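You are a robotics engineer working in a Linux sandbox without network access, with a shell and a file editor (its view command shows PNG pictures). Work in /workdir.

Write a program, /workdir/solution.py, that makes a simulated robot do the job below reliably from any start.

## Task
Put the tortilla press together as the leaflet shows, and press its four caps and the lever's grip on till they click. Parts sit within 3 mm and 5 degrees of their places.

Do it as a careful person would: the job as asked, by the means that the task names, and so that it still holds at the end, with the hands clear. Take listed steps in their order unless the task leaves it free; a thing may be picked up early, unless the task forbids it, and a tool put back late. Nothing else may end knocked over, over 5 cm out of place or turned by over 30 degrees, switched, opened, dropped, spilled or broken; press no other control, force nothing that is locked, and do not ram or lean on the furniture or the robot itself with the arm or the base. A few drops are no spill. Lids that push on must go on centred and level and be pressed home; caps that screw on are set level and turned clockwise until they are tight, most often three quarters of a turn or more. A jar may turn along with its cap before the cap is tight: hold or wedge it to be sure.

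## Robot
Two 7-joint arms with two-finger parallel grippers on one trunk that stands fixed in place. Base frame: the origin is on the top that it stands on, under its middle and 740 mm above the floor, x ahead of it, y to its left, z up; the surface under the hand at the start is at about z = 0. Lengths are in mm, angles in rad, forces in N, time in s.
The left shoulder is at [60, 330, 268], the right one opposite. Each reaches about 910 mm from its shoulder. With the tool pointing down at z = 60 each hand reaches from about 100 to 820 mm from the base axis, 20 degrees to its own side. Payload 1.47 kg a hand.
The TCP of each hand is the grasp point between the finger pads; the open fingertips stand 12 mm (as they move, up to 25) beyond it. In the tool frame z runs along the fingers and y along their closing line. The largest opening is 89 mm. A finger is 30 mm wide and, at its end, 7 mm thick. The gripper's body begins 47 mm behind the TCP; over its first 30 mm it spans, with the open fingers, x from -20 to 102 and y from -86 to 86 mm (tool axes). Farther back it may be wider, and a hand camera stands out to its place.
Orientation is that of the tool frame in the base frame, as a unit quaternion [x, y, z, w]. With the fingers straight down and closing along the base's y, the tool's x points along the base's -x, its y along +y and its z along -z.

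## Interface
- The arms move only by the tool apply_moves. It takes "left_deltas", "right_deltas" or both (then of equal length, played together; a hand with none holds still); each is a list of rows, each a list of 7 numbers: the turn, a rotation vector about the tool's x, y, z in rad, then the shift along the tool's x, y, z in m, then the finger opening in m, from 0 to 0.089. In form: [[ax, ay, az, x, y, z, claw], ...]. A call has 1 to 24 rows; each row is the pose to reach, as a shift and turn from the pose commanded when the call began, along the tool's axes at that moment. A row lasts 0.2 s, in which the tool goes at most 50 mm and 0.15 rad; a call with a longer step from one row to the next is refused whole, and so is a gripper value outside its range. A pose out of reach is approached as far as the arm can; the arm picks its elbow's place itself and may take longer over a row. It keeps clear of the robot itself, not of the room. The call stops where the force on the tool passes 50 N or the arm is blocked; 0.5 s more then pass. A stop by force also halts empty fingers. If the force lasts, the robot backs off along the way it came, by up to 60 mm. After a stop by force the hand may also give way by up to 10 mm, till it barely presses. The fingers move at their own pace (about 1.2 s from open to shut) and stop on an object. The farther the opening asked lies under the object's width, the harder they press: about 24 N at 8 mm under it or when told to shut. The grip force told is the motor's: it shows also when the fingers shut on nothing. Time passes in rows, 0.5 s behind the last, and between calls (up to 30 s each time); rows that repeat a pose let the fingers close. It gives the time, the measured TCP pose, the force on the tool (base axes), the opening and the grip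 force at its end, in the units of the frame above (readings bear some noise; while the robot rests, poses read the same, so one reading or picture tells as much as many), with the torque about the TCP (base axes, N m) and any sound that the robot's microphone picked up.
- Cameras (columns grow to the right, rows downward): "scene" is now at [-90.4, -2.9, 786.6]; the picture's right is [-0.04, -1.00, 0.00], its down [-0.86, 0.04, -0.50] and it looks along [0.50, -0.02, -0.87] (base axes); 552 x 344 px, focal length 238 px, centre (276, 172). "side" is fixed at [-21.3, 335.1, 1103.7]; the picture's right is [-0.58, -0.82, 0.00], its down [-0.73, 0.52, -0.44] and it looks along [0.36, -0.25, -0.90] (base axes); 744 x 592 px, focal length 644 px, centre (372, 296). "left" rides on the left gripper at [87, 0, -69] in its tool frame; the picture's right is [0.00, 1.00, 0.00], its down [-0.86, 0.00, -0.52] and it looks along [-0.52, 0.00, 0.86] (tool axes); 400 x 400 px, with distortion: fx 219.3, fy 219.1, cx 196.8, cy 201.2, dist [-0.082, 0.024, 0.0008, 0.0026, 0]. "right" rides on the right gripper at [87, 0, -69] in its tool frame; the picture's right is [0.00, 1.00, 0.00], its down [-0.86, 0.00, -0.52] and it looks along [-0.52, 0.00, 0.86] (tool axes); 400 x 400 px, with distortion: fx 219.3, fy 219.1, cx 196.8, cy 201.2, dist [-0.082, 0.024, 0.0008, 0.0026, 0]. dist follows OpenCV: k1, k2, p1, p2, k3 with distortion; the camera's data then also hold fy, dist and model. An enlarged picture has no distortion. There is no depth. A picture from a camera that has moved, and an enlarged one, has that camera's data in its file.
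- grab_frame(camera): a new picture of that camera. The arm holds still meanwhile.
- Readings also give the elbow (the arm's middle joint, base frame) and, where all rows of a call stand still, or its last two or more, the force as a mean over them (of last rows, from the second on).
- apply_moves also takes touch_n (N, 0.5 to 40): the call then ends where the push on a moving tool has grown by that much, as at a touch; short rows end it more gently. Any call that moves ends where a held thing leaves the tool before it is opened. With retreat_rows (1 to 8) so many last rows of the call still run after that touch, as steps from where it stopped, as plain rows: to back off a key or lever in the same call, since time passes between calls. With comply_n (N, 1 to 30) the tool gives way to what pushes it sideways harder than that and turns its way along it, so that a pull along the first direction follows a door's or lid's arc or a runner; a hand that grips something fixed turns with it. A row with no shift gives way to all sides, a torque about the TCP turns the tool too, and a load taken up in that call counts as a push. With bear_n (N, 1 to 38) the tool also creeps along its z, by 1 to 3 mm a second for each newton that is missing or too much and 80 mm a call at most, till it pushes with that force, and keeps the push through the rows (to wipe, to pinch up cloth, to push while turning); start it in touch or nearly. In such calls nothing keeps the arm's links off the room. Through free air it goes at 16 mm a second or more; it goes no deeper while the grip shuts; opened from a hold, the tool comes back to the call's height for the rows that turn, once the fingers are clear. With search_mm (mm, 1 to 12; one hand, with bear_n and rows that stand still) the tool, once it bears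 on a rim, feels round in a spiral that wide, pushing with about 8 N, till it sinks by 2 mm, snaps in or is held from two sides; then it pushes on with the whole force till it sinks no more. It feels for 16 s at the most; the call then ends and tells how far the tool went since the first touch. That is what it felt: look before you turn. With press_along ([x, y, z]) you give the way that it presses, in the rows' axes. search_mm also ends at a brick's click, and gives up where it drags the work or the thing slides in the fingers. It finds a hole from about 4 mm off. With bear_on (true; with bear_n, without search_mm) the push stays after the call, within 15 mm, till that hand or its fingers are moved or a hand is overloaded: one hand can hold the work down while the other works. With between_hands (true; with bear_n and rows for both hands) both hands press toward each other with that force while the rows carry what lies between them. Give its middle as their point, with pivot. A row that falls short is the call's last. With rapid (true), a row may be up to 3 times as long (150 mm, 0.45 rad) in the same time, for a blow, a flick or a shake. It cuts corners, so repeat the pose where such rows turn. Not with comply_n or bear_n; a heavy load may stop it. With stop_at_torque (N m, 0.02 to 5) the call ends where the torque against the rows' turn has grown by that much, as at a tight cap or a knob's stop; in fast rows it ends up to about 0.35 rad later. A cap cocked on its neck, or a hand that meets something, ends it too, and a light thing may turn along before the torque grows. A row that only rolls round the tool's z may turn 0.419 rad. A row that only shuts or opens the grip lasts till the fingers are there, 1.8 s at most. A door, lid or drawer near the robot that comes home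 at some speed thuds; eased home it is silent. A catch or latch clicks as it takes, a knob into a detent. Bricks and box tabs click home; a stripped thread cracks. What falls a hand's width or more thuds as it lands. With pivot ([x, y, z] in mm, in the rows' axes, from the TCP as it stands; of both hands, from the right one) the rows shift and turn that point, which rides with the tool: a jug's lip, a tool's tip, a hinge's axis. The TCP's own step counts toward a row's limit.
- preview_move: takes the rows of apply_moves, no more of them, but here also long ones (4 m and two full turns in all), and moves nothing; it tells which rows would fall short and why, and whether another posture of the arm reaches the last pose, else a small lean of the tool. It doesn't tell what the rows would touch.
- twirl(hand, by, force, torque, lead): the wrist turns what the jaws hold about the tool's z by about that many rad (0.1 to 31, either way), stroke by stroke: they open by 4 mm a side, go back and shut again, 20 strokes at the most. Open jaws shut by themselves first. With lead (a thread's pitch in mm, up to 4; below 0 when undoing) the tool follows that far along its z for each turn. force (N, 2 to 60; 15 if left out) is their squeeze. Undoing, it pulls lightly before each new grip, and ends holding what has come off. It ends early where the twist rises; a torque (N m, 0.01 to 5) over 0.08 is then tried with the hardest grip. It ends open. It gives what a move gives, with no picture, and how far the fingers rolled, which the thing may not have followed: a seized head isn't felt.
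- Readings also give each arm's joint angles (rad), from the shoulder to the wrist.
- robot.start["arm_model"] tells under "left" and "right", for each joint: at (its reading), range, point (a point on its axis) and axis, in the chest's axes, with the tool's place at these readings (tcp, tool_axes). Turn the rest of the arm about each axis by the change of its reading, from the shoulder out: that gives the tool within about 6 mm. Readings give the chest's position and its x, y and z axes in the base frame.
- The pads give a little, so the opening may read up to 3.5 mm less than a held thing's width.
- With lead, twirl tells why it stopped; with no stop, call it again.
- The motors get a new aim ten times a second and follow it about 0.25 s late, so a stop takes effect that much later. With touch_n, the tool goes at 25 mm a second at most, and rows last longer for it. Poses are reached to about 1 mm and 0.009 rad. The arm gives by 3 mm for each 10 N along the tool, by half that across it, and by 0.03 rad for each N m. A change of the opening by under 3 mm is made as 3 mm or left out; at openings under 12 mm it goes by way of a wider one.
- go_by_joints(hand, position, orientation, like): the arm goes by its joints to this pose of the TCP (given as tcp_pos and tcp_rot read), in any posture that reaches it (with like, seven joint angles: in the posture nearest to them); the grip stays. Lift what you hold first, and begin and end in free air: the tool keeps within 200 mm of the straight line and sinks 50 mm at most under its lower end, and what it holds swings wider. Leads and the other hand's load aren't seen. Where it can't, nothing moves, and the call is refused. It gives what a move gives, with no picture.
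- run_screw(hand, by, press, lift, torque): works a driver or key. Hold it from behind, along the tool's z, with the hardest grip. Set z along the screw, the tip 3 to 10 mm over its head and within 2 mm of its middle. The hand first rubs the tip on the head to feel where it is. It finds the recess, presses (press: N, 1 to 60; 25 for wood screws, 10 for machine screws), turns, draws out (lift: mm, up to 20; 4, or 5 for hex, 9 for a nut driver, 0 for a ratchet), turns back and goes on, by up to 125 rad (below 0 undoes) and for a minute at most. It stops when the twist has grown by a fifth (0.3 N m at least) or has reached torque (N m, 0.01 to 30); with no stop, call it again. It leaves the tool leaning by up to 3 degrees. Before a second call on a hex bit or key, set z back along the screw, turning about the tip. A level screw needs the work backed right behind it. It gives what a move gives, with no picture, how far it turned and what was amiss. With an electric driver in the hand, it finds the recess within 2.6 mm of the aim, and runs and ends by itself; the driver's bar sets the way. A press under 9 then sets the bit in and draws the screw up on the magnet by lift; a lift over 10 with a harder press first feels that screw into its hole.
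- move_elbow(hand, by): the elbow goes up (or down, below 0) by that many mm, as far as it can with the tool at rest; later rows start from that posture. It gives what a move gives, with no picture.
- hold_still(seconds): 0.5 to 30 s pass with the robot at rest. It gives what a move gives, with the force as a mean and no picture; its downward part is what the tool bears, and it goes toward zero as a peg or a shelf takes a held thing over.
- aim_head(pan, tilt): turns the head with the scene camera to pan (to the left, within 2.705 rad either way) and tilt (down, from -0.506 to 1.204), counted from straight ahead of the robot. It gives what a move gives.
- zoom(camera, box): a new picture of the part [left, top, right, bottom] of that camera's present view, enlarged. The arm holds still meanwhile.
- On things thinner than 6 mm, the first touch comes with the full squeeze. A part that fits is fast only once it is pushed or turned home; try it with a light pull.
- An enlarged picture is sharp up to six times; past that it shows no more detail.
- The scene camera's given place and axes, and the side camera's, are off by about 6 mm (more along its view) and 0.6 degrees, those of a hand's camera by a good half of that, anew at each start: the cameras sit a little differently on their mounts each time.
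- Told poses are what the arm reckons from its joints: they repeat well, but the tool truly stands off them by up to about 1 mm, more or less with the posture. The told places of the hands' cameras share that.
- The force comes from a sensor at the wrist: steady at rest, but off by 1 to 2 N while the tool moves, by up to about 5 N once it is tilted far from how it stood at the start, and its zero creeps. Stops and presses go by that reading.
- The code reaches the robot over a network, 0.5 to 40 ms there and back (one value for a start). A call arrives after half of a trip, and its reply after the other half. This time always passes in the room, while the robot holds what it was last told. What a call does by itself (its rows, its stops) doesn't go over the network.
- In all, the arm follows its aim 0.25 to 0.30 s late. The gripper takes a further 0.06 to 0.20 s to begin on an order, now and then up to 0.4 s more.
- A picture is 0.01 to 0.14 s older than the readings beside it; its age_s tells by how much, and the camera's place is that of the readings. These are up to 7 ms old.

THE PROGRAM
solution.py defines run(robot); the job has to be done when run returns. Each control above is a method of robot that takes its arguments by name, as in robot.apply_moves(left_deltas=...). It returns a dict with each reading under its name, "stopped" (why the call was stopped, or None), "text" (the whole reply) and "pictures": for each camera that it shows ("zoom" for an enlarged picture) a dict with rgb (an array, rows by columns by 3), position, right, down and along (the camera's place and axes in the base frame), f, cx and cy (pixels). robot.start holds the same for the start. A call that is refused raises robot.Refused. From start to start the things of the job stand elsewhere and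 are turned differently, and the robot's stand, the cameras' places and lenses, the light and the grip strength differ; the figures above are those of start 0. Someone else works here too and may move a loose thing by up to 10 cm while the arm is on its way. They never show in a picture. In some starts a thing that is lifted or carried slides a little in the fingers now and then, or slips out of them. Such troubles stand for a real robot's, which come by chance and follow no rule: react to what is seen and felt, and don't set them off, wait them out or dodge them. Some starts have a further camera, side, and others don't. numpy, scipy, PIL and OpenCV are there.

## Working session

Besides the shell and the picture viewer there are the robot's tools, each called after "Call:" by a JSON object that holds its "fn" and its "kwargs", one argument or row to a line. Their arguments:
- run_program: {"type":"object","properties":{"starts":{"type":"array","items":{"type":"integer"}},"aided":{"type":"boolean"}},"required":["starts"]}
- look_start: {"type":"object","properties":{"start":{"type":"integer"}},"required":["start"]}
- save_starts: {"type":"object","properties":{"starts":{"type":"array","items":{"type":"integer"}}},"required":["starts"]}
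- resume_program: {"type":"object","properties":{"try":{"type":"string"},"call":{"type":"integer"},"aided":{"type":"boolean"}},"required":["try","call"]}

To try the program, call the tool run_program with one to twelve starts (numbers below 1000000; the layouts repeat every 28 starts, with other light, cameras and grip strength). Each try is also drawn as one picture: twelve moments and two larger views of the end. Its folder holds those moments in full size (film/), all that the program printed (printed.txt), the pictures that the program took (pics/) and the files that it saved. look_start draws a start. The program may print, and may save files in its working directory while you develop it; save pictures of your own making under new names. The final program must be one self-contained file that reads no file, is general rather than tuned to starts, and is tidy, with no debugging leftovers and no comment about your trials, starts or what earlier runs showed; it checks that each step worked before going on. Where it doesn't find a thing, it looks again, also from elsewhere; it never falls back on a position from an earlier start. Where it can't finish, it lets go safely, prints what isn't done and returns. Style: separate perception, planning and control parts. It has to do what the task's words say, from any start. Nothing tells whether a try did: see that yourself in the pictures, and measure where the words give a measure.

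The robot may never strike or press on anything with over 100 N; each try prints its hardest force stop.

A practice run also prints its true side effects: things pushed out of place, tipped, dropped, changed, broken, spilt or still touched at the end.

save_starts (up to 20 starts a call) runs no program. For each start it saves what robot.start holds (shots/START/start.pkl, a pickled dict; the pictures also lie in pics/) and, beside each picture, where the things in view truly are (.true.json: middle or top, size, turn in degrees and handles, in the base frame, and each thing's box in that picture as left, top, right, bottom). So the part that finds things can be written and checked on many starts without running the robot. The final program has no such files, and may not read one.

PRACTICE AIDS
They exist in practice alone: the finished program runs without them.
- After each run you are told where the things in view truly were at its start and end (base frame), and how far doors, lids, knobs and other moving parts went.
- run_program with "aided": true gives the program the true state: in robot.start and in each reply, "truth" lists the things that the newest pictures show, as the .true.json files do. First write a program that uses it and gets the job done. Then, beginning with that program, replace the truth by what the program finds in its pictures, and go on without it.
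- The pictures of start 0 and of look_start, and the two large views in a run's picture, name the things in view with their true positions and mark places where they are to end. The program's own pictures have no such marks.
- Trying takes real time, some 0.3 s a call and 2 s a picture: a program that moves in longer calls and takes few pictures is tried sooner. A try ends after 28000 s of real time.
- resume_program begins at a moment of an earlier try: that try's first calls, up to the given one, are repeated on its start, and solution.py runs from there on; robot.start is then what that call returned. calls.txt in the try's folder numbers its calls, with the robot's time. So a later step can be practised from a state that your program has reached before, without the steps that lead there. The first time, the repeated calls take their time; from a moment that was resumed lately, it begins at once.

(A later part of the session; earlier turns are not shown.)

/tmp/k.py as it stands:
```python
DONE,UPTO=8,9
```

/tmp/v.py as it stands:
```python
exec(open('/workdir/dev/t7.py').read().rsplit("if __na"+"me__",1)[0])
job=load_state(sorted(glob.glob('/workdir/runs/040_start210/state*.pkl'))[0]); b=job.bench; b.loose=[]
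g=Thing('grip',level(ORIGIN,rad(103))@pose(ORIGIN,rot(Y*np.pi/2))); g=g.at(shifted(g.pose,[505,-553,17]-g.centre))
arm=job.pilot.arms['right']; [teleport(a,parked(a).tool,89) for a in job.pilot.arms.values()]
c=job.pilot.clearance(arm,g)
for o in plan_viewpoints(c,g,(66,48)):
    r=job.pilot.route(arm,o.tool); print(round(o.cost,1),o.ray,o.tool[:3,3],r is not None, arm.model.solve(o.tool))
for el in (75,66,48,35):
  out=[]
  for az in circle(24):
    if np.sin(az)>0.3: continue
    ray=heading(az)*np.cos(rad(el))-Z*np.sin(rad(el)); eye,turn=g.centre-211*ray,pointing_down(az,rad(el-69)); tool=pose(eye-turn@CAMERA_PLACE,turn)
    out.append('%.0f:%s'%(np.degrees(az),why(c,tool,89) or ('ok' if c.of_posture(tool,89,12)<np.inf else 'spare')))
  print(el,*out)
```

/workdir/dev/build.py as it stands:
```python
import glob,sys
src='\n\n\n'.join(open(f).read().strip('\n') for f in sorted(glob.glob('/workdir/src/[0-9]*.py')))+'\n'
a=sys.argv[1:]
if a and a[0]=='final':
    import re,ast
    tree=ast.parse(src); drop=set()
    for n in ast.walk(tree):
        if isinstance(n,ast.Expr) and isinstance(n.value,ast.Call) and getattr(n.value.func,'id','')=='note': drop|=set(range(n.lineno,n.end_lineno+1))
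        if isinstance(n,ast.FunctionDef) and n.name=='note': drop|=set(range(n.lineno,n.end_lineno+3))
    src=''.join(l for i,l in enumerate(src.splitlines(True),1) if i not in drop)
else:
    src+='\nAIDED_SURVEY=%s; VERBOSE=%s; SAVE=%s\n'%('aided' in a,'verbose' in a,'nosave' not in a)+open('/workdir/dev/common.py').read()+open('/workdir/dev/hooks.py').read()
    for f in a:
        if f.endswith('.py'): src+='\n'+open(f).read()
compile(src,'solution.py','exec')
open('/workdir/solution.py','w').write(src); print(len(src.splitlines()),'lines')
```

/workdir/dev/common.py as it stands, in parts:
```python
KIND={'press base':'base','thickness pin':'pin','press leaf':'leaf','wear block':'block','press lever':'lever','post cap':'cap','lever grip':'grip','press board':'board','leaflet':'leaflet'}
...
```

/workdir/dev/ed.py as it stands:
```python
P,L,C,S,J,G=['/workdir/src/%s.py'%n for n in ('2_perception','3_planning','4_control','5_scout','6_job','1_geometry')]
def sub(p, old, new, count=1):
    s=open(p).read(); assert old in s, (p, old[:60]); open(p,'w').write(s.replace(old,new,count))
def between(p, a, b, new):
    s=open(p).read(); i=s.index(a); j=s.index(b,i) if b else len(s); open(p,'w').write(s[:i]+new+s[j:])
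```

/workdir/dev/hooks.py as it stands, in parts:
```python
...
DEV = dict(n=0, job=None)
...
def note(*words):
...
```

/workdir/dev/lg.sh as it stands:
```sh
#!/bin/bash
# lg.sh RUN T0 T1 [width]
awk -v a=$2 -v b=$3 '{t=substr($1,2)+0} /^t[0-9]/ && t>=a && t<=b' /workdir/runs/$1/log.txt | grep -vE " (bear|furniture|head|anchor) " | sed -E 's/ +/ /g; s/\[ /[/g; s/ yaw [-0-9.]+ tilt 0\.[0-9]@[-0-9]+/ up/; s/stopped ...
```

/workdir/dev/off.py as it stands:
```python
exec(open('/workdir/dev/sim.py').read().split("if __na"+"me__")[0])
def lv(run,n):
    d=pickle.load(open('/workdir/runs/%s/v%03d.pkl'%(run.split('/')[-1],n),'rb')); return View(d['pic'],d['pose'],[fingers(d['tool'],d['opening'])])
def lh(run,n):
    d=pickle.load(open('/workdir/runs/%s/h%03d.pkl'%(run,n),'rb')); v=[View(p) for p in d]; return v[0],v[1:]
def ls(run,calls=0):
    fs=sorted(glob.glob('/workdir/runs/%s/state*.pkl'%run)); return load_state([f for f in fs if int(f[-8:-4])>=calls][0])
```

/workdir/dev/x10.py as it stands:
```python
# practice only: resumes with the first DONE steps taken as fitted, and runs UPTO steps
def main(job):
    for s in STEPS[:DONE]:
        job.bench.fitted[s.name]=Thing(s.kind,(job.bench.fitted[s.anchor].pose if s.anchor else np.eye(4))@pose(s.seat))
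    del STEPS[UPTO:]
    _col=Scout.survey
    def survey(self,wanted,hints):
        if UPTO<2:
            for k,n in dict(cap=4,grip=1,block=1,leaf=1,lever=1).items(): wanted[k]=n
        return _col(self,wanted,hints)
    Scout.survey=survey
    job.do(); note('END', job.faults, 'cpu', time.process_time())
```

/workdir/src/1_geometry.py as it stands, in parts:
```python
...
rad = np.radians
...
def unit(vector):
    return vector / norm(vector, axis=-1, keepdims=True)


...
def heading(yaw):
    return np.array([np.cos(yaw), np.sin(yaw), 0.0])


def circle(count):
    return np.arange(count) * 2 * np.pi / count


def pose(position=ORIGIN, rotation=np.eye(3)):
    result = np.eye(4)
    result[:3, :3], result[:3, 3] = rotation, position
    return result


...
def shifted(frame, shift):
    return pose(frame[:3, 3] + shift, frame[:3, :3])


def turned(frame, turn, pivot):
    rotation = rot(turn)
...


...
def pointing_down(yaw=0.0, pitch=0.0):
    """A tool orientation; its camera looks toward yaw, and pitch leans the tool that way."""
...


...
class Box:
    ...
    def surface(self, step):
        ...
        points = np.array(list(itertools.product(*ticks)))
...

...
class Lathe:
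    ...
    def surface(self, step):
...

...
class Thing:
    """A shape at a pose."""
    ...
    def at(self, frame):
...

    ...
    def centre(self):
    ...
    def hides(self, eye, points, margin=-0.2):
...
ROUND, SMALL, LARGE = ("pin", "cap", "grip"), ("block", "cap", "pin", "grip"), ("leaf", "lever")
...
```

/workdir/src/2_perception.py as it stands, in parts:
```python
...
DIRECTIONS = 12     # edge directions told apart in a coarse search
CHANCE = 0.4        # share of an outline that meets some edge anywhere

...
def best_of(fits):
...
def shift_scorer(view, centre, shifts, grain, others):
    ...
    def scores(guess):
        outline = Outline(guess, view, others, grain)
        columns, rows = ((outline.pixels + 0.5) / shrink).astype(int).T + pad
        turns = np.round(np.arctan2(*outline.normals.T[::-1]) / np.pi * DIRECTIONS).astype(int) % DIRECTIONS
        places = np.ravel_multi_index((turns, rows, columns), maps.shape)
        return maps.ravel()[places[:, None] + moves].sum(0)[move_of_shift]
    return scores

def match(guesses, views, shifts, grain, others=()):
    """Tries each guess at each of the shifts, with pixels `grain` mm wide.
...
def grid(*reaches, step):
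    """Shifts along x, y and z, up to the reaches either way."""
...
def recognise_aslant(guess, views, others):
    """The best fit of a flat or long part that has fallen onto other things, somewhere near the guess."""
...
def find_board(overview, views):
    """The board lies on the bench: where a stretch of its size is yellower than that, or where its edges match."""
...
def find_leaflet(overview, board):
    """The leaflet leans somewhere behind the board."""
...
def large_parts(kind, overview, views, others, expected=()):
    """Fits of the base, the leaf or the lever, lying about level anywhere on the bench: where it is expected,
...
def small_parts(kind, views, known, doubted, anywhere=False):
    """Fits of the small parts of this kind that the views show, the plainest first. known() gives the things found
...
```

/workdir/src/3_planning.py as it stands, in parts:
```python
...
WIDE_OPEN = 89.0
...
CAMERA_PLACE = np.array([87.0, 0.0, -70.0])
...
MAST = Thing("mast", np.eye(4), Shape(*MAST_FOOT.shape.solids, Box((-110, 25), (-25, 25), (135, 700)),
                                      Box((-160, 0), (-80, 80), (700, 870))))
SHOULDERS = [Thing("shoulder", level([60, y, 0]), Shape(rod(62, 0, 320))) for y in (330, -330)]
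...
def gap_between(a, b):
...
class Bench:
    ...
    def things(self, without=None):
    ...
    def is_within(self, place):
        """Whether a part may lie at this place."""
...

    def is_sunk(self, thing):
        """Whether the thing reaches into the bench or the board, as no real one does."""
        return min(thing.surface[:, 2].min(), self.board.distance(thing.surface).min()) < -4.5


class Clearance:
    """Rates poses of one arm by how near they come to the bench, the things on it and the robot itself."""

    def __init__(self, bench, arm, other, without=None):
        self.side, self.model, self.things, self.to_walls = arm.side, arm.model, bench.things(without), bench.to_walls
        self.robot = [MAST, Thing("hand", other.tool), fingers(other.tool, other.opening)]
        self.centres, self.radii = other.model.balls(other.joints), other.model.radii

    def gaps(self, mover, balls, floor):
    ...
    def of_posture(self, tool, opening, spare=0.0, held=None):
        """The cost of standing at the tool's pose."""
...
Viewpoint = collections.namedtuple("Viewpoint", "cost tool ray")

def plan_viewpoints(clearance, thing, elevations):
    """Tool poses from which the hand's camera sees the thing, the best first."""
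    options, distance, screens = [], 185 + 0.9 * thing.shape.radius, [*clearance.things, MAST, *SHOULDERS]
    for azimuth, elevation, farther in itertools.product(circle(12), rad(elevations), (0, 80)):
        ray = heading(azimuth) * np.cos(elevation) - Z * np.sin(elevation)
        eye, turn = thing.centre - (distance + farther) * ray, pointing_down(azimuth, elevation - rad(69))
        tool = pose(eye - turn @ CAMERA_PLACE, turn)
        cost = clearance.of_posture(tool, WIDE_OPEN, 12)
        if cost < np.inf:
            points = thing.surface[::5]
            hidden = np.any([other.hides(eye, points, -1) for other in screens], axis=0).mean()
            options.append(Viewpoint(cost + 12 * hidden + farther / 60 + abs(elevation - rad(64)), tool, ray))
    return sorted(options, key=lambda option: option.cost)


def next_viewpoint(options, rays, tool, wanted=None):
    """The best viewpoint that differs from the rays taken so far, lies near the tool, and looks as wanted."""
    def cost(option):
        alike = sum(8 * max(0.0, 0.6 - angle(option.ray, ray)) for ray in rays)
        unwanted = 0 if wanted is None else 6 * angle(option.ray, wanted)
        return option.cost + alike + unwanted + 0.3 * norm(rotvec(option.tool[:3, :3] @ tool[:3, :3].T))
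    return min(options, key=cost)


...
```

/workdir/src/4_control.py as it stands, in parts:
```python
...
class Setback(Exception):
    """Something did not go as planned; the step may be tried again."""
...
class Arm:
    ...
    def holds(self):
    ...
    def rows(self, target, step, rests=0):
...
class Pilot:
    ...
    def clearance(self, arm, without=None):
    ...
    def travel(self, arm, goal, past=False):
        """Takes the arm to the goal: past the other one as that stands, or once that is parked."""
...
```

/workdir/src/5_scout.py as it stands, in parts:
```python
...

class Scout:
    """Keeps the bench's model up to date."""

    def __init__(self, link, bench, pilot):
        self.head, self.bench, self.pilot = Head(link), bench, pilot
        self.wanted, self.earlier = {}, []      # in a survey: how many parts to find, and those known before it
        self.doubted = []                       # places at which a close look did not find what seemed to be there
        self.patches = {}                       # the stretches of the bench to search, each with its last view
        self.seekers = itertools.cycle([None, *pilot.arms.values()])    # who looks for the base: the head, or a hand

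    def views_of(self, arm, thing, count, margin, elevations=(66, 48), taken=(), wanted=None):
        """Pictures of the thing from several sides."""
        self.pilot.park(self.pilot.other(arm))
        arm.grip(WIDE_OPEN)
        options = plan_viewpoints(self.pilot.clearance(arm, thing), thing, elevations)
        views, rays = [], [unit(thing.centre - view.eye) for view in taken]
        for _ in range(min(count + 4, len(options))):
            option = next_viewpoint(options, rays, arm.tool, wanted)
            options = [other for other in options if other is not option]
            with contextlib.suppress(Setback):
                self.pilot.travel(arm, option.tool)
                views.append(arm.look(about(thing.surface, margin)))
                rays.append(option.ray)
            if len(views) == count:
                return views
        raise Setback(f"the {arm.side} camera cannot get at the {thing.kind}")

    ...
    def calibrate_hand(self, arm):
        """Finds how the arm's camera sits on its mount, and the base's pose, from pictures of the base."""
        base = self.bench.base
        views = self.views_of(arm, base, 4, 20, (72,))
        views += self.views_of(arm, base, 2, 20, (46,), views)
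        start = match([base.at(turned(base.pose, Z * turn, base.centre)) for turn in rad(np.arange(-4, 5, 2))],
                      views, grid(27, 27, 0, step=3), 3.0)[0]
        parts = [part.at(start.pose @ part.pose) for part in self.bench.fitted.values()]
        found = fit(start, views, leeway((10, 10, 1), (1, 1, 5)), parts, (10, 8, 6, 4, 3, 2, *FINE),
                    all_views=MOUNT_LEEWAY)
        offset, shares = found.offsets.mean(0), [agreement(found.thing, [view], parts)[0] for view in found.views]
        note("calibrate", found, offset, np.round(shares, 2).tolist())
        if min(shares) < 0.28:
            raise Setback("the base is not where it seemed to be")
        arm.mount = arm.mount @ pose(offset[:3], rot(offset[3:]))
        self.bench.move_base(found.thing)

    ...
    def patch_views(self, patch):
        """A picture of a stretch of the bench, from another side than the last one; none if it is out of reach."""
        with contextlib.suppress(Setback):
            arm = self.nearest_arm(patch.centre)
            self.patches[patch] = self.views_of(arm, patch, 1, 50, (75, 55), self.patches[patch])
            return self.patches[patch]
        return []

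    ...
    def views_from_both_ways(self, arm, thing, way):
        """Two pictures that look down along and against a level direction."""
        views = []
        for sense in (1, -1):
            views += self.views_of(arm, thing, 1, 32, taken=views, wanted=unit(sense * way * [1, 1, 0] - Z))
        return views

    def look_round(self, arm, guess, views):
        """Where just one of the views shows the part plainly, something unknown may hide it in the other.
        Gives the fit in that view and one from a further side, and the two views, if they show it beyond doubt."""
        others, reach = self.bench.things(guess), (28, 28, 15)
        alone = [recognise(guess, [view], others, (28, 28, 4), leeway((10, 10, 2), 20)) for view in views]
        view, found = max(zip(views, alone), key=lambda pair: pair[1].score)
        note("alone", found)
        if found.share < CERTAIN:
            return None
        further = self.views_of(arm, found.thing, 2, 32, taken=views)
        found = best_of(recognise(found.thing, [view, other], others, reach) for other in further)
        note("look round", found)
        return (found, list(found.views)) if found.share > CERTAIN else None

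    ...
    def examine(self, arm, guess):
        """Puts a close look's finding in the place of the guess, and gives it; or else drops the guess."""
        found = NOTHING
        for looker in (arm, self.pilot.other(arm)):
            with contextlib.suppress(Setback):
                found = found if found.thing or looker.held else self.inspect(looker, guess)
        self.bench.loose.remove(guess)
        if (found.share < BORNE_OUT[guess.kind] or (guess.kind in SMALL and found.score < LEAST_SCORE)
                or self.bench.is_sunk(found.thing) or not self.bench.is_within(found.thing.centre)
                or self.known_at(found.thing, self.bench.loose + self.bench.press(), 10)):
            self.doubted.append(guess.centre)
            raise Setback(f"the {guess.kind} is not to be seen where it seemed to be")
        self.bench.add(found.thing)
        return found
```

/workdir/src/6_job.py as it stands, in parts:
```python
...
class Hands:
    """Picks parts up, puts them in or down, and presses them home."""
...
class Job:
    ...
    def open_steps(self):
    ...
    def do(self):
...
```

```bash
cd /workdir && cat > /tmp/e4.py <<'E'
exec(open('/workdir/dev/ed.py').read())
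between(L,'def plan_viewpoints(','def next_viewpoint','''def viewpoints(clearance, thing, azimuths, elevations, extra_distances):
    distance, screens = 185 + 0.9 * thing.shape.radius, [*clearance.things, MAST, *SHOULDERS]
    for azimuth, elevation, farther in itertools.product(azimuths, rad(elevations), extra_distances):
        ray = heading(azimuth) * np.cos(elevation) - Z * np.sin(elevation)
        eye, turn = thing.centre - (distance + farther) * ray, pointing_down(azimuth, elevation - rad(69))
        tool = pose(eye - turn @ CAMERA_PLACE, turn)
        cost = clearance.of_posture(tool, WIDE_OPEN, 12)
        if cost < np.inf:
            points = thing.surface[::5]
            hidden = np.any([other.hides(eye, points, -1) for other in screens], axis=0).mean()
            yield Viewpoint(cost + 12 * hidden + farther / 60 + abs(elevation - rad(64)), tool, ray)


def plan_viewpoints(clearance, thing, elevations):
    """Tool poses from which the hand's camera sees the thing; in a corner, also low and far ones."""
    options = list(viewpoints(clearance, thing, circle(12), elevations, (0, 80)))
    if len(options) < 5:
        options += viewpoints(clearance, thing, circle(24), (54, 42, 32), (0, 70, 140))
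    return options


''')
between(L,'    def is_sunk(','class Clearance','''    def may_lie(self, part):
        """Whether a real part may lie so: not sunk into the bench or the board and, if it is a small one,
        neither in mid-air nor inside another."""
        height = min(part.surface[:, 2].min(), self.board.distance(part.surface).min())
        if height < -4.5 or not self.is_within(part.centre):
            return False
        others = self.things()
        borne = height < 6 or any(gap_between(part, other) < 6 for other in others)
        inside = any(min(part.distance(other.centre[None]), other.distance(part.centre[None])) < -2
                     for other in others if other.kind in SMALL)
        return part.kind in LARGE or (borne and not inside)


''')
between(S,'                or self.bench.is_sunk','            self.doubted.append','''                or not self.bench.may_lie(found.thing)):
''')
sub(S,'''        """Pictures of the thing from several sides."""''','''        """Pictures of the thing from several sides, and from others than the camera places taken so far."""''')
sub(S,'[unit(thing.centre - view.eye) for view in taken]','[unit(thing.centre - eye) for eye in taken]')
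sub(S,'(46,), views)','(46,), eyes(views))')
sub(S,'taken=views, wanted','taken=eyes(views), wanted')
sub(S,'taken=views)','taken=eyes(views))')
sub(S,'''            self.patches[patch] = self.views_of(arm, patch, 1, 50, (75, 55), self.patches[patch])
            return self.patches[patch]
''','''            views = self.views_of(arm, patch, 1, 50, (75, 55), self.patches[patch])
            self.patches[patch] = eyes(views)
            return views
''')
sub(S,'each with its last view','each with where it was last seen from')
sub(S,'''class Scout:''','''def eyes(views):
    return [view.eye for view in views]


class Scout:''')
E
python /tmp/e4.py; grep -n "known_at\|is_sunk" src/*.py | cut -c1-140; cat > dev/mem.py <<'E'
exec(open('/workdir/dev/off.py').read()); import tracemalloc,resource
tracemalloc.start()
def t(tag):
    c,p=tracemalloc.get_traced_memory(); tracemalloc.reset_peak(); print(tag,'now %d peak %d rss %d'%(c>>20,p>>20,resource.getrusage(0).ru_maxrss>>10))
t('start'); o,v=lh('037_start182',2); print(o.rgb.shape,v[0].rgb.shape); t('views')
b=find_board(o,v); t('board'); l=find_leaflet(o,b.thing); t('leaflet')
fx=[Thing('stands',b.thing.pose),l.thing]
base=best_of(large_parts('base',o,v,fx)); t('base')
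for k in LARGE: f=next(large_parts(k,o,v,fx+[base.thing])); t(k)
for k in SMALL: f=next(small_parts(k,v,lambda:fx+[base.thing,b.thing],lambda p:False)); t(k)
h=[lv('037_start182',n) for n in (1,2,3,4,5,6)]; print(h[0].rgb.shape); t('hand views')
start = match([base.thing.at(turned(base.thing.pose, Z * turn, base.thing.centre)) for turn in rad(np.arange(-4, 5, 2))], h, grid(27, 27, 0, step=3), 3.0)[0]; t('cal')
recognise_aslant(Thing('leaf',base.thing.pose),h[:2],[]); t('aslant')
E
OMP_NUM_THREADS=1 python dev/mem.py
```

```text
src/5_scout.py:140:            if self.lacks(guess.kind) and not self.known_at(guess, self.bench.loose, 22):
src/5_scout.py:172:    def known_at(guess, things, within):
src/5_scout.py:180:            if old := self.known_at(found.thing, self.earlier, 4):
start now 0 peak 0 rss 83
(344, 552, 3) (344, 552, 3)
views now 45 peak 60 rss 146
board now 65 peak 123 rss 222
leaflet now 67 peak 98 rss 222
base now 70 peak 155 rss 274
leaf now 71 peak 125 rss 274
lever now 85 peak 160 rss 274
block now 89 peak 119 rss 274
cap now 94 peak 142 rss 274
pin now 94 peak 142 rss 274
grip now 94 peak 105 rss 274
(400, 400, 3)
hand views now 127 peak 136 rss 274
cal now 82 peak 129 rss 274
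aslant now 95 peak 139 rss 274
```

```bash
cd /workdir && cat > /tmp/e5.py <<'E'
exec(open('/workdir/dev/ed.py').read())
sub(P,'''        return maps.ravel()[places[:, None] + moves].sum(0)[move_of_shift]
''','''        batches = np.array_split(places, 1 + len(places) * len(moves) // BATCH)
        return sum(maps.ravel()[batch[:, None] + moves].sum(0) for batch in batches)[move_of_shift]
''')
sub(P,'''CHANCE = 0.4 ''','''BATCH = 200_000     # pixels looked up at a time in it
CHANCE = 0.4 ''')
E
python /tmp/e5.py; time OMP_NUM_THREADS=1 python dev/mem.py | tr '\n' ';'; sed -i 's/^job=load_state/job=load_state/; /^for el in/,$d' /tmp/v.py; python /tmp/v.py | cut -c1-90;  python dev/build.py dev/x10.py /tmp/k.py
```

```text
start now 0 peak 0 rss 83;(344, 552, 3) (344, 552, 3);views now 45 peak 60 rss 146;board now 65 peak 104 rss 194;leaflet now 67 peak 98 rss 194;base now 70 peak 132 rss 230;leaf now 71 peak 125 rss 230;lever now 85 peak 160 rss 260;block now 89 peak 119 rss 260;cap now 94 peak 142 rss 260;pin now 94 peak 142 rss 260;grip now 94 peak 104 rss 260;(400, 400, 3);hand views now 127 peak 136 rss 260;cal now 82 peak 129 rss 260;aslant now 95 peak 139 rss 263;1.6 [-0.   -0.67 -0.74] [ 505.   -464.58  199.1 ] True [-0.14 -0.02  0.    2.19 -0.45  0.9
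2.6 [-0.29 -0.51 -0.81] [ 557.09 -462.78  255.89] True [-0.15  0.2   0.    1.71 -0.25  1.3
1.6 [-0.37 -0.64 -0.67] [ 554.77 -466.79  182.17] True [-0.09  0.33  0.    1.77 -0.44  1.2
3.9 [-0.37 -0.64 -0.67] [ 580.78 -421.74  229.01] True [ 0.    0.37  0.    1.57 -0.41  1.4
2.5 [-0.15 -0.57 -0.81] [ 531.96 -452.38  255.89] True [-0.14  0.06  0.    1.9  -0.28  1.2
1.6 [-0.19 -0.72 -0.67] [ 530.76 -456.85  182.17] True [-0.07  0.17  0.    2.01 -0.52  1.1
2.7 [-0.19 -0.72 -0.67] [ 544.23 -406.6   229.01] True [ 0.04  0.16  0.    1.87 -0.47  1.2
1.7 [-0.22 -0.82 -0.53] [ 537.8  -430.61  162.37] True [ 0.05  0.28  0.    1.95 -0.66  1.2
2.9 [-0.22 -0.82 -0.53] [ 553.16 -373.26  199.47] True [ 0.17  0.3   0.    1.81 -0.59  1.3
2.5 [-0.   -0.59 -0.81] [ 505.   -448.83  255.89] True [-0.14 -0.08  0.    2.08 -0.29  1.1
1.6 [-0.   -0.74 -0.67] [ 505.   -453.46  182.17] True [-0.08  0.01  0.    2.22 -0.59  0.9
2.7 [-0.   -0.74 -0.67] [ 505.   -401.44  229.01] True [ 0.06 -0.05  0.    2.15 -0.52  1.1
0.6 [-0.   -0.85 -0.53] [ 505.   -485.65  125.28] True [-0.1   0.15  0.    2.26 -0.89  0.8
1.7 [-0.   -0.85 -0.53] [ 505.   -426.29  162.37] True [ 0.06  0.08  0.    2.23 -0.78  1.0
2.9 [-0.   -0.85 -0.53] [ 505.   -366.92  199.47] True [ 0.21  0.04  0.    2.15 -0.69  1.1
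2.5 [ 0.15 -0.57 -0.81] [ 478.04 -452.38  255.89] True [-0.18 -0.22  0.    2.23 -0.28  1.0
1.6 [ 0.19 -0.72 -0.67] [ 479.24 -456.85  182.17] True [-0.13 -0.15  0.    2.42 -0.64  0.7
2.7 [ 0.19 -0.72 -0.67] [ 465.77 -406.6   229.01] True [ 0.02 -0.27  0.    2.39 -0.56  0.9
1.7 [ 0.22 -0.82 -0.53] [ 472.2  -430.61  162.37] True [ 0.01 -0.13  0.    2.48 -0.91  0.8
2.9 [ 0.22 -0.82 -0.53] [ 456.84 -373.26  199.47] True [ 0.2  -0.23  0.    2.46 -0.78  1.0
2.7 [ 0.29 -0.51 -0.81] [ 452.91 -462.78  255.89] True [-0.24 -0.34  0.    2.36 -0.23  0.9
1.6 [ 0.37 -0.64 -0.67] [ 455.23 -466.79  182.17] True [-0.22 -0.29  0.    2.59 -0.63  0.6
2.7 [ 0.37 -0.64 -0.67] [ 429.22 -421.74  229.01] True [-0.07 -0.49  0.    2.61 -0.54  0.8
1.7 [ 0.42 -0.73 -0.53] [ 441.64 -443.26  162.37] True [-0.13 -0.32  0.    2.7  -1.03  0.5
2.9 [ 0.42 -0.73 -0.53] [ 411.96 -391.85  199.47] True [ 0.1  -0.53  0.    2.75 -0.84  0.8
3.1 [ 0.53 -0.53 -0.67] [ 397.83 -445.83  229.01] True [-0.23 -0.68  0.    2.77 -0.39  0.6
2.3 [ 0.6  -0.6  -0.53] [ 415.4  -463.4   162.37] True [-0.37 -0.46  0.    2.87 -1.08  0.2
3.0 [ 0.6  -0.6  -0.53] [ 373.42 -421.42  199.47] True [-0.14 -0.85  0.    3.   -0.73  0.5
2385 lines
real	1m46.462s
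user	1m46.083s
sys	0m0.172s
```

Call:
{"fn": "resume_program", "kwargs": {
  "try": "038_start210",
  "call": 570,
  "aided": true
}}

```text
start 210: the program ran to its end; ended at 1215 s after 145 calls; force stops 0; side effects: none; picture: runs/041_start210/film.png
truly, at the start (base frame, mm): press base middle [423.0, 47.0, 61.0], turned 169.0 degrees; thickness pin middle [298.0, -227.0, 14.0], turned -78.0 degrees; press leaf middle [383.0, 318.0, 31.0], turned 0.0 degrees; wear block middle [475.0, -270.0, 11.0], turned -68.0 degrees; press lever middle [369.0, -120.0, 36.0], turned 0.0 degrees; post cap middle [206.0, 99.0, 19.0], turned 103.0 degrees; post cap middle [218.0, 278.0, 19.0], turned 109.0 degrees; post cap middle [137.0, -215.0, 7.0], turned -46.0 degrees; post cap middle [181.0, -145.0, 14.0], turned 169.0 degrees; lever grip middle [378.0, -248.0, 16.0], turned 179.0 degrees; press board middle [352.0, 92.0, 14.0], turned -90.0 degrees; leaflet middle [622.0, 382.0, 133.0], turned -90.0 degrees
truly, at the end (base frame, mm): press base middle [424.0, 46.0, 61.0], turned 169.0 degrees; press leaf middle [435.0, 44.0, 65.0], turned 169.0 degrees; wear block middle [427.0, 46.0, 74.0], turned -12.0 degrees; press lever middle [434.0, 44.0, 101.0], turned 169.0 degrees; post cap middle [519.0, -13.0, 76.0], turned -88.0 degrees; post cap middle [535.0, 65.0, 76.0], turned -13.0 degrees; post cap middle [324.0, 97.0, 108.0], turned -124.0 degrees; post cap middle [312.0, 38.0, 108.0], turned -173.0 degrees; lever grip middle [544.0, 22.0, 117.0], turned 2.0 degrees
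The press is put together.
```

```bash
cd /workdir; cp -r src src_ctx9b; cat > dev/x11.py <<'E'
# practice only: lets parts fall on their way, to exercise the recovery
DROPS=dict(pin=2,cap=1,block=1,grip=3,leaf=1,lever=1)
def main(job):
    rng=np.random.default_rng(int(abs(job.link.readings['left_tcp_pos'][0])*10)); done=collections.Counter()
    _go=Hands.go_near
    def go_near(self,arm,work,shift,past=False):
        k=arm.held and arm.held.kind; key=(k,job.open_steps()[0].name)
        if k in DROPS and done[key]<DROPS[k] and arm.holds():
            route=self.pilot.route(arm,shifted(work,shift))
            if route:
                done[key]+=1
                a,b=route[0],route[1]; share=rng.uniform(0.05,0.9); goal=between(a,b,share)
                goal=shifted(goal,Z*max(0,min(a[2,3],b[2,3])-goal[2,3]))
                try: self.pilot.travel(arm,goal)
                except Setback: pass
                way=unit((b[:3,3]-a[:3,3])*[1,1,0]+1e-6); step=rng.uniform(8,30); c=self.pilot.clearance(arm)
                ok=all(c.of_posture(shifted(arm.aim,way*step*n),arm.opening+14,5,arm.held)<np.inf for n in (1,2,3,4))
                end=shifted(arm.aim,way*step*4*ok); rows=arm.rows(end,step+.01)
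                arm.claw=arm.opening+14
                for r in list(rows.values())[0][ok:]: r[6]=arm.claw/1000
                job.link('apply_moves',**rows); arm.aim=arm.tool; job.link('hold_still',seconds=3)
                r=job.link('grab_frame',camera='side' if 'side' in job.link.robot.start['pictures'] else 'scene')
                note('DROPPED',k,'from',(arm.tool@arm.held.pose)[:3,3].round(),'v',round(step*5*ok),[(t['centre'],t['tilt']) for t in r.get('truth',[]) if KIND.get(t['name'])==k and k!='cap'])
                raise Setback('dropped')
        return _go(self,arm,work,shift,past)
    Hands.go_near=go_near
    DEV['sb']=[0]*9
    job.do(); note('END', job.faults, 'cpu', time.process_time())
E
python dev/build.py dev/x11.py
```

```text
2399 lines
```

Call:
{"fn": "run_program", "kwargs": {
  "starts": [201,203,204,205,206,207,208,211],
  "aided": true
}}

```text
start 201: the program ran to its end; ended at 3645 s after 1607 calls; force stops 0; side effects: none; picture: runs/042_start201/film.png
truly, at the start (base frame, mm): press base middle [372.0, -120.0, 61.0], turned -90.0 degrees; thickness pin middle [157.0, -212.0, 14.0], turned -71.0 degrees; press leaf middle [383.0, 118.0, 31.0], turned 0.0 degrees; wear block middle [364.0, -465.0, 11.0], turned 14.0 degrees; press lever middle [369.0, -320.0, 36.0], turned 0.0 degrees; post cap middle [148.0, -116.0, 7.0], turned -70.0 degrees; post cap middle [239.0, 123.0, 19.0], turned -149.0 degrees; post cap middle [206.0, -195.0, 19.0], turned 90.0 degrees; post cap middle [166.0, -15.0, 7.0], turned 88.0 degrees; lever grip middle [315.0, -399.0, 30.0], turned 131.0 degrees; leaflet middle [622.0, 182.0, 133.0], turned -90.0 degrees; press board middle [352.0, -108.0, 14.0], turned -90.0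 degrees
truly, at the end (base frame, mm): press base middle [372.0, -120.0, 61.0], turned -90.0 degrees; press leaf middle [371.0, -108.0, 65.0], turned -90.0 degrees; wear block middle [381.0, -264.0, 52.0], turned 167.0 degrees; press lever middle [344.0, -311.0, 40.0], turned 16.0 degrees; post cap middle [332.0, -15.0, 76.0], turned 166.0 degrees; post cap middle [367.0, 233.0, 16.0], turned -90.0 degrees; post cap middle [206.0, -195.0, 19.0], turned 90.0 degrees; post cap middle [412.0, -15.0, 76.0], turned 179.0 degrees; lever grip middle [315.0, -399.0, 30.0], turned 131.0 degrees
truly, parts that move: brown carton back bottom flap turns from 90 (shut) to 0 (open) degrees: 0 at the start, 0 to 0 on the way, 0 at the end; brown carton back wall turns from 90 (shut) to 0 (open) degrees: 178 at the start, 178 to 178 on the way, 178 at the end; brown carton back top flap turns from 90 (shut) to 0 (open) degrees: 0 at the start, 0 to 0 on the way, 0 at the end; brown carton right bottom flap turns from 90 (shut) to 0 (open) degrees: -0 at the start, -0 to -0 on the way, -0 at the end; brown carton right wall turns from 90 (shut) to 0 (open) degrees: 2 at the start, 2 to 2 on the way, 2 at the end; brown carton right top flap turns from 90 (shut) to 0 (open) degrees: -0 at the start, -0 to -0 on the way, -0 at the end
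Not done: lever (the lever is not to be seen)
Not done: cap 1 on the tall posts (not begun)
Not done: cap 2 on the tall posts (not begun)
Not done: grip (not begun)

start 203: the program ran to its end; ended at 1280 s after 803 calls; force stops 0; side effects: none; picture: runs/042_start203/film.png
truly, at the start (base frame, mm): press base middle [372.0, -21.0, 61.0], turned -90.0 degrees; thickness pin middle [147.0, -57.0, 14.0], turned 123.0 degrees; press leaf middle [383.0, 218.0, 31.0], turned 0.0 degrees; wear block middle [466.0, -362.0, 11.0], turned 58.0 degrees; press lever middle [369.0, -220.0, 36.0], turned 0.0 degrees; post cap middle [184.0, 55.0, 15.0], turned 171.0 degrees; post cap middle [194.0, 148.0, 19.0], turned 87.0 degrees; post cap middle [195.0, -90.0, 19.0], turned 171.0 degrees; post cap middle [130.0, 16.0, 7.0], turned 35.0 degrees; lever grip middle [324.0, -325.0, 18.0], turned -110.0 degrees; leaflet middle [622.0, 282.0, 133.0], turned -90.0 degrees; press board middle [352.0, -8.0, 14.0], turned -90.0 degrees
truly, at the end (base frame, mm): press base middle [372.0, -21.0, 61.0], turned -90.0 degrees; press leaf middle [373.0, -9.0, 65.0], turned -90.0 degrees; wear block middle [409.0, -191.0, 23.0], turned -10.0 degrees; press lever middle [369.0, -220.0, 36.0], turned 0.0 degrees; post cap middle [332.0, 85.0, 76.0], turned 87.0 degrees; post cap middle [412.0, 85.0, 76.0], turned 15.0 degrees; post cap middle [195.0, -90.0, 19.0], turned 171.0 degrees; post cap middle [130.0, 16.0, 7.0], turned 35.0 degrees; lever grip middle [324.0, -325.0, 18.0], turned -110.0 degrees
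truly, parts that move: brown carton back top flap turns from 90 (shut) to 0 (open) degrees: 0 at the start, 0 to 0 on the way, 0 at the end; brown carton right wall turns from 90 (shut) to 0 (open) degrees: 2 at the start, 2 to 2 on the way, 2 at the end; brown carton back wall turns from 90 (shut) to 0 (open) degrees: 178 at the start, 178 to 178 on the way, 178 at the end
Not done: wear block (there is no way to take the block)
Not done: lever (not begun)
Not done: cap 1 on the tall posts (not begun)
Not done: cap 2 on the tall posts (not begun)
Not done: grip (not begun)

start 204: the program ran to its end; ended at 1249 s after 694 calls; force stops 0; side effects: none; picture: runs/042_start204/film.png
truly, at the start (base frame, mm): press base middle [372.0, 30.0, 61.0], turned -90.0 degrees; thickness pin middle [172.0, -75.0, 14.0], turned -132.0 degrees; press leaf middle [383.0, 268.0, 31.0], turned 0.0 degrees; wear block middle [398.0, -326.0, 11.0], turned 100.0 degrees; press lever middle [369.0, -170.0, 36.0], turned 0.0 degrees; post cap middle [208.0, 203.0, 19.0], turned 135.0 degrees; post cap middle [253.0, 120.0, 19.0], turned 17.0 degrees; post cap middle [182.0, 52.0, 14.0], turned 143.0 degrees; post cap middle [176.0, -199.0, 13.0], turned 150.0 degrees; lever grip middle [510.0, -295.0, 18.0], turned 57.0 degrees; press board middle [352.0, 42.0, 14.0], turned -90.0 degrees; leaflet middle [633.0, 336.0, 133.0], turned -89.0 degrees
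truly, at the end (base frame, mm): press base middle [372.0, 30.0, 61.0], turned -90.0 degrees; press leaf middle [373.0, 41.0, 65.0], turned -90.0 degrees; wear block middle [384.0, -143.0, 23.0], turned -177.0 degrees; press lever middle [369.0, -170.0, 36.0], turned 0.0 degrees; post cap middle [332.0, 135.0, 76.0], turned 20.0 degrees; post cap middle [412.0, 135.0, 76.0], turned -47.0 degrees; post cap middle [182.0, 52.0, 14.0], turned 144.0 degrees; post cap middle [176.0, -199.0, 13.0], turned 150.0 degrees; lever grip middle [510.0, -295.0, 18.0], turned 57.0 degrees
Not done: wear block (there is no way to take the block)
Not done: lever (not begun)
Not done: cap 1 on the tall posts (not begun)
Not done: cap 2 on the tall posts (not begun)
Not done: grip (not begun)

start 205: the program ran to its end; ended at 1247 s after 694 calls; force stops 0; side effects: none; picture: runs/042_start205/film.png
truly, at the start (base frame, mm): press base middle [365.0, -54.0, 61.0], turned -90.0 degrees; thickness pin middle [257.0, -348.0, 14.0], turned -36.0 degrees; press leaf middle [377.0, 185.0, 31.0], turned 0.0 degrees; wear block middle [444.0, -361.0, 19.0], turned -104.0 degrees; press lever middle [361.0, -253.0, 36.0], turned 0.0 degrees; post cap middle [210.0, -15.0, 19.0], turned 143.0 degrees; post cap middle [139.0, -4.0, 7.0], turned -17.0 degrees; post cap middle [133.0, -62.0, 7.0], turned 13.0 degrees; post cap middle [239.0, -79.0, 19.0], turned -14.0 degrees; lever grip middle [544.0, -119.0, 15.0], turned -92.0 degrees; press board middle [345.0, -41.0, 14.0], turned -90.0 degrees; leaflet middle [629.0, 237.0, 133.0], turned -92.0 degrees
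truly, at the end (base frame, mm): press base middle [365.0, -53.0, 61.0], turned -90.0 degrees; thickness pin middle [364.0, -136.0, 43.0], turned 35.0 degrees; press leaf middle [372.0, 46.0, 87.0], turned -39.0 degrees; wear block middle [444.0, -361.0, 19.0], turned -104.0 degrees; press lever middle [361.0, -253.0, 36.0], turned 0.0 degrees; post cap middle [210.0, -15.0, 19.0], turned 143.0 degrees; post cap middle [139.0, -4.0, 7.0], turned -17.0 degrees; post cap middle [133.0, -62.0, 7.0], turned 13.0 degrees; post cap middle [239.0, -79.0, 19.0], turned -14.0 degrees; lever grip middle [544.0, -119.0, 15.0], turned -92.0 degrees
Not done: leaf (the leaf is not to be seen)
Not done: cap 1 on the short posts (not begun)
Not done: cap 2 on the short posts (not begun)
Not done: wear block (not begun)
Not done: lever (not begun)
Not done: cap 1 on the tall posts (not begun)
Not done: cap 2 on the tall posts (not begun)
Not done: grip (not begun)

start 206: the program ran to its end; ended at 1974 s after 943 calls; force stops 0; side effects: none; picture: runs/042_start206/film.png
truly, at the start (base frame, mm): press base middle [372.0, 79.0, 61.0], turned -90.0 degrees; thickness pin middle [162.0, -188.0, 14.0], turned -123.0 degrees; press leaf middle [383.0, 318.0, 31.0], turned 0.0 degrees; wear block middle [504.0, 43.0, 23.0], turned 58.0 degrees; press lever middle [369.0, -120.0, 36.0], turned 0.0 degrees; post cap middle [176.0, 120.0, 7.0], turned -113.0 degrees; post cap middle [147.0, 63.0, 7.0], turned -145.0 degrees; post cap middle [165.0, -35.0, 7.0], turned 134.0 degrees; post cap middle [230.0, -43.0, 19.0], turned 139.0 degrees; lever grip middle [465.0, -229.0, 18.0], turned 84.0 degrees; press board middle [352.0, 92.0, 14.0], turned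 -90.0 degrees; leaflet middle [631.0, 395.0, 133.0], turned -91.0 degrees
truly, at the end (base frame, mm): press base middle [372.0, 80.0, 61.0], turned -90.0 degrees; thickness pin middle [372.0, -3.0, 43.0], turned 178.0 degrees; press leaf middle [377.0, 173.0, 87.0], turned -39.0 degrees; wear block middle [504.0, 43.0, 23.0], turned 58.0 degrees; press lever middle [369.0, -120.0, 36.0], turned 0.0 degrees; post cap middle [176.0, 120.0, 7.0], turned -113.0 degrees; post cap middle [147.0, 63.0, 7.0], turned -145.0 degrees; post cap middle [165.0, -35.0, 7.0], turned 134.0 degrees; post cap middle [230.0, -43.0, 19.0], turned 139.0 degrees; lever grip middle [465.0, -229.0, 18.0], turned 84.0 degrees
Not done: leaf (the leaf is not to be seen)
Not done: cap 1 on the short posts (not begun)
Not done: cap 2 on the short posts (not begun)
Not done: wear block (not begun)
Not done: lever (not begun)
Not done: cap 1 on the tall posts (not begun)
Not done: cap 2 on the tall posts (not begun)
Not done: grip (not begun)

start 207: the program ran to its end; ended at 1456 s after 836 calls; force stops 0; side effects: press stop on the floor; picture: runs/042_start207/film.png
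truly, at the start (base frame, mm): press base middle [313.0, -89.0, 61.0], turned -89.0 degrees; thickness pin middle [175.0, -208.0, 26.0], turned 76.0 degrees; press leaf middle [322.0, 150.0, 31.0], turned 1.0 degrees; wear block middle [276.0, -357.0, 23.0], turned 1.0 degrees; press lever middle [313.0, -289.0, 36.0], turned 1.0 degrees; post cap middle [141.0, 24.0, 19.0], turned 10.0 degrees; post cap middle [174.0, 153.0, 19.0], turned 27.0 degrees; post cap middle [126.0, -79.0, 15.0], turned -103.0 degrees; post cap middle [124.0, 73.0, 15.0], turned 107.0 degrees; lever grip middle [322.0, -433.0, 18.0], turned -174.0 degrees; leaflet middle [572.0, 232.0, 133.0], turned -90.0 degrees; press board middle [293.0, -77.0, 14.0], turned -89.0 degrees
truly, at the end (base frame, mm): press base middle [313.0, -89.0, 61.0], turned -89.0 degrees; press leaf middle [322.0, 150.0, 31.0], turned 1.0 degrees; wear block middle [276.0, -357.0, 23.0], turned 1.0 degrees; press lever middle [313.0, -289.0, 36.0], turned 1.0 degrees; post cap middle [141.0, 24.0, 19.0], turned 10.0 degrees; post cap middle [174.0, 153.0, 19.0], turned 27.0 degrees; post cap middle [126.0, -79.0, 15.0], turned -103.0 degrees; post cap middle [124.0, 73.0, 15.0], turned 107.0 degrees; lever grip middle [322.0, -433.0, 18.0], turned -174.0 degrees
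Not done: thickness pin (the pin is not to be seen)
Not done: leaf (not begun)
Not done: cap 1 on the short posts (not begun)
Not done: cap 2 on the short posts (not begun)
Not done: wear block (not begun)
Not done: lever (not begun)
Not done: cap 1 on the tall posts (not begun)
Not done: cap 2 on the tall posts (not begun)
Not done: grip (not begun)

start 208: the program ran to its end; ended at 1090 s after 567 calls; force stops 0; side effects: none; picture: runs/042_start208/film.png
truly, at the start (base frame, mm): press base middle [372.0, 80.0, 61.0], turned -90.0 degrees; thickness pin middle [204.0, -220.0, 8.0], turned -40.0 degrees; press leaf middle [383.0, 318.0, 31.0], turned 0.0 degrees; wear block middle [323.0, -241.0, 11.0], turned -166.0 degrees; press lever middle [369.0, -120.0, 36.0], turned 0.0 degrees; post cap middle [147.0, -134.0, 7.0], turned -25.0 degrees; post cap middle [202.0, 165.0, 19.0], turned 167.0 degrees; post cap middle [154.0, -13.0, 7.0], turned 81.0 degrees; post cap middle [171.0, 230.0, 7.0], turned 118.0 degrees; lever grip middle [403.0, -248.0, 16.0], turned -4.0 degrees; leaflet middle [632.0, 311.0, 133.0], turned -90.0 degrees; press board middle [352.0, 92.0, 14.0], turned -90.0 degrees
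truly, at the end (base frame, mm): press base middle [372.0, 79.0, 61.0], turned -90.0 degrees; press leaf middle [374.0, 90.0, 65.0], turned -90.0 degrees; wear block middle [323.0, -241.0, 11.0], turned -166.0 degrees; press lever middle [369.0, -120.0, 36.0], turned 0.0 degrees; post cap middle [147.0, -134.0, 7.0], turned -25.0 degrees; post cap middle [318.0, 153.0, 49.0], turned -144.0 degrees; post cap middle [451.0, -240.0, 7.0], turned -4.0 degrees; post cap middle [171.0, 230.0, 7.0], turned 118.0 degrees; lever grip middle [403.0, -248.0, 16.0], turned -4.0 degrees
Not done: cap 1 on the short posts (there is no way to take the cap)
Not done: cap 2 on the short posts (not begun)
Not done: wear block (not begun)
Not done: lever (not begun)
Not done: cap 1 on the tall posts (not begun)
Not done: cap 2 on the tall posts (not begun)
Not done: grip (not begun)

start 211: the program ran to its end; ended at 1790 s after 1187 calls; force stops 0; side effects: none; picture: runs/042_start211/film.png
truly, at the start (base frame, mm): press base middle [372.0, 30.0, 61.0], turned -90.0 degrees; thickness pin middle [216.0, -176.0, 26.0], turned -122.0 degrees; press leaf middle [383.0, 268.0, 31.0], turned 0.0 degrees; wear block middle [424.0, -250.0, 23.0], turned 173.0 degrees; press lever middle [369.0, -170.0, 36.0], turned 0.0 degrees; post cap middle [147.0, 52.0, 7.0], turned 146.0 degrees; post cap middle [145.0, -96.0, 7.0], turned 59.0 degrees; post cap middle [168.0, -182.0, 7.0], turned -11.0 degrees; post cap middle [133.0, -254.0, 7.0], turned -12.0 degrees; lever grip middle [498.0, -23.0, 30.0], turned -140.0 degrees; leaflet middle [628.0, 333.0, 133.0], turned -91.0 degrees; press board middle [352.0, 42.0, 14.0], turned -90.0 degrees
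truly, at the end (base frame, mm): press base middle [372.0, 30.0, 61.0], turned -90.0 degrees; press leaf middle [372.0, 41.0, 65.0], turned -90.0 degrees; wear block middle [424.0, -250.0, 23.0], turned 173.0 degrees; press lever middle [369.0, -170.0, 36.0], turned 0.0 degrees; post cap middle [412.0, 135.0, 76.0], turned 9.0 degrees; post cap middle [233.0, 83.0, 19.0], turned 102.0 degrees; post cap middle [168.0, -182.0, 7.0], turned -11.0 degrees; post cap middle [133.0, -254.0, 7.0], turned -12.0 degrees; lever grip middle [498.0, -23.0, 30.0], turned -140.0 degrees
Not done: cap 2 on the short posts (the cap has moved)
Not done: wear block (not begun)
Not done: lever (not begun)
Not done: cap 1 on the tall posts (not begun)
Not done: cap 2 on the tall posts (not begun)
Not done: grip (not begun)
```

```bash
cd /workdir; for s in 201 203 204 205 206 207 208 211; do echo == $s $(grep -c DROPPED runs/042_start$s/log.txt) $(grep MEM runs/042_start$s/log.txt | tail -1); grep DROPPED runs/042_start$s/log.txt | sed -E 's/^(t[0-9]+) c[0-9]+ v[0-9]+ DROPPED/\1/; s/\.0//g; s/ +/ /g; s/\. / /g' | tr '\n' ';'; echo; done; bash dev/lg.sh 042_start211 1000 1800 125 | grep -E "examine|plan|before|SETBACK" | tail -12
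```

```text
== 201 7 MEM 326 MB
t194 pin from [248 -63 131.] v 113 [([222, -103, 26], 0)];t337 pin from [ 347 -186 119.] v 139 [([297, -152, 56], 0)];t503 leaf from [384 -26 132.] v 51 [([392, 54, 57], 28)];t804 cap from [405 -9 114.] v 90 [];t1100 cap from [323 -17 114.] v 144 [];t1251 block from [ 370 -139 137.] v 130 [([377, -266, 46], 97)];t1636 lever from [ 483 -245 134.] v 92 [([344, -311, 40], 28)];
== 203 6 MEM 295 MB
t176 pin from [ 438 -116 119.] v 121 [([386, -107, 56], 0)];t269 pin from [314 -71 120.] v 95 [([218, -111, 20], 90)];t536 leaf from [379 5 132.] v 59 [([373, 41, 81], 11)];t635 cap from [394 90 113.] v 123 [];t927 cap from [337 81 136.] v 49 [];t1108 block from [ 408 -148 137.] v 55 [([409, -191, 23], 90)];
== 204 6 MEM 305 MB
t186 pin from [208 -71 39.] v 45 [([186, -72, 14], 10)];t326 pin from [ 252 -195 128.] v 131 [([240, -146, 26], 0)];t439 leaf from [386 138 132.] v 40 [([395, 200, 58], 29)];t780 cap from [476 141 114.] v 123 [];t914 cap from [234 111 113.] v 78 [];t1042 block from [ 385 -117 137.] v 56 [([384, -143, 23], 90)];
== 205 3 MEM 306 MB
t179 pin from [ 323 -216 121.] v 48 [([317, -195, 26], 180)];t249 pin from [ 246 -120 158.] v 81 [([260, -131, 20], 90)];t690 leaf from [376 -28 132.] v 138 [([372, 46, 87], 0)];
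== 206 3 MEM 337 MB
t276 pin from [ 261 -129 142.] v 130 [([225, -110, 20], 90)];t355 pin from [ 217 -125 120.] v 0 [([204, -118, 20], 90)];t999 leaf from [382 97 132.] v 146 [([377, 173, 87], 0)];
== 207 2 MEM 307 MB
t192 pin from [ 361 -161 145.] v 127 [([305, -174, 56], 0)];t291 pin from [ 370 -160 119.] v 74 [([629, -427, -729], 88)];
== 208 5 MEM 299 MB
t186 pin from [255 22 144.] v 133 [([264, -6, 20], 90)];t250 pin from [187 -19 144.] v 97 [([176, -19, 8], 90)];t344 cap from [ 474 -236 138.] v 80 [];t576 leaf from [388 217 133.] v 46 [([385, 255, 57], 29)];t732 cap from [356 180 113.] v 48 [];
== 211 5 MEM 305 MB
t174 pin from [326 -88 145.] v 105 [([301, -127, 20], 90)];t278 pin from [190 24 121.] v 76 [([204, -13, 20], 90)];t449 leaf from [373 -16 132.] v 99 [([372, 44, 74], 8)];t579 cap from [295 98 114.] v 88 [];t743 cap from [378 191 113.] v 136 [];
t1612 c1067 v145 examine [cap c[233.3 83.1 19.6] yaw 45.0 tilt 179.6@169 sh 0.88 sc 238]
t1612 c1067 v145 plan cap c[233.3 83.1 19.6] yaw 45.0 tilt 179.6@169 cost 1.0 left pick [233.4 83.1 39.1] lean 0 place [233. 
t1624 c1075 v146 before pick [cap c[233.2 83.2 19.6] yaw 91.1 tilt 179.7@172 sh 0.94 sc 132] [-0.1 0.1 0. ]
t1654 c1098 v149 examine [cap c[233.2 82.7 19.5] yaw 45.4 tilt 179.7@-161 sh 0.88 sc 239]
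t1654 c1098 v149 plan cap c[233.2 82.7 19.5] yaw 45.4 tilt 179.7@-161 cost -0.3 left pick [233.3 82.7 39. ] lean 0 place [233
t1668 c1106 v150 before pick [cap c[233.2 82.6 19.5] yaw -141.3 tilt 179.8@-163 sh 0.91 sc 126] [-0. -0.1 0. ]
t1702 c1129 v153 examine [cap c[233.3 83.5 19.2] yaw 45.2 tilt 179.7@-163 sh 0.87 sc 232]
t1702 c1129 v153 plan cap c[233.3 83.5 19.2] yaw 45.2 tilt 179.7@-163 cost -0.3 left pick [233.4 83.5 38.6] lean 0 place [233
t1714 c1137 v154 before pick [cap c[233.3 83. 19.2] yaw -146.9 tilt 179.7@-167 sh 0.93 sc 130] [-0. -0.5 0. ]
t1748 c1161 v157 examine [cap c[233.4 83.5 19.5] yaw 44.9 tilt 179.7@-153 sh 0.88 sc 237]
t1748 c1161 v157 plan cap c[233.4 83.5 19.5] yaw 44.9 tilt 179.7@-153 cost -0.3 left pick [233.5 83.5 39. ] lean 0 place [233
t1762 c1169 v158 before pick [cap c[233.4 83.3 19.5] yaw -126.2 tilt 179.8@-158 sh 0.88 sc 120] [-0. -0.2 0. ]
```

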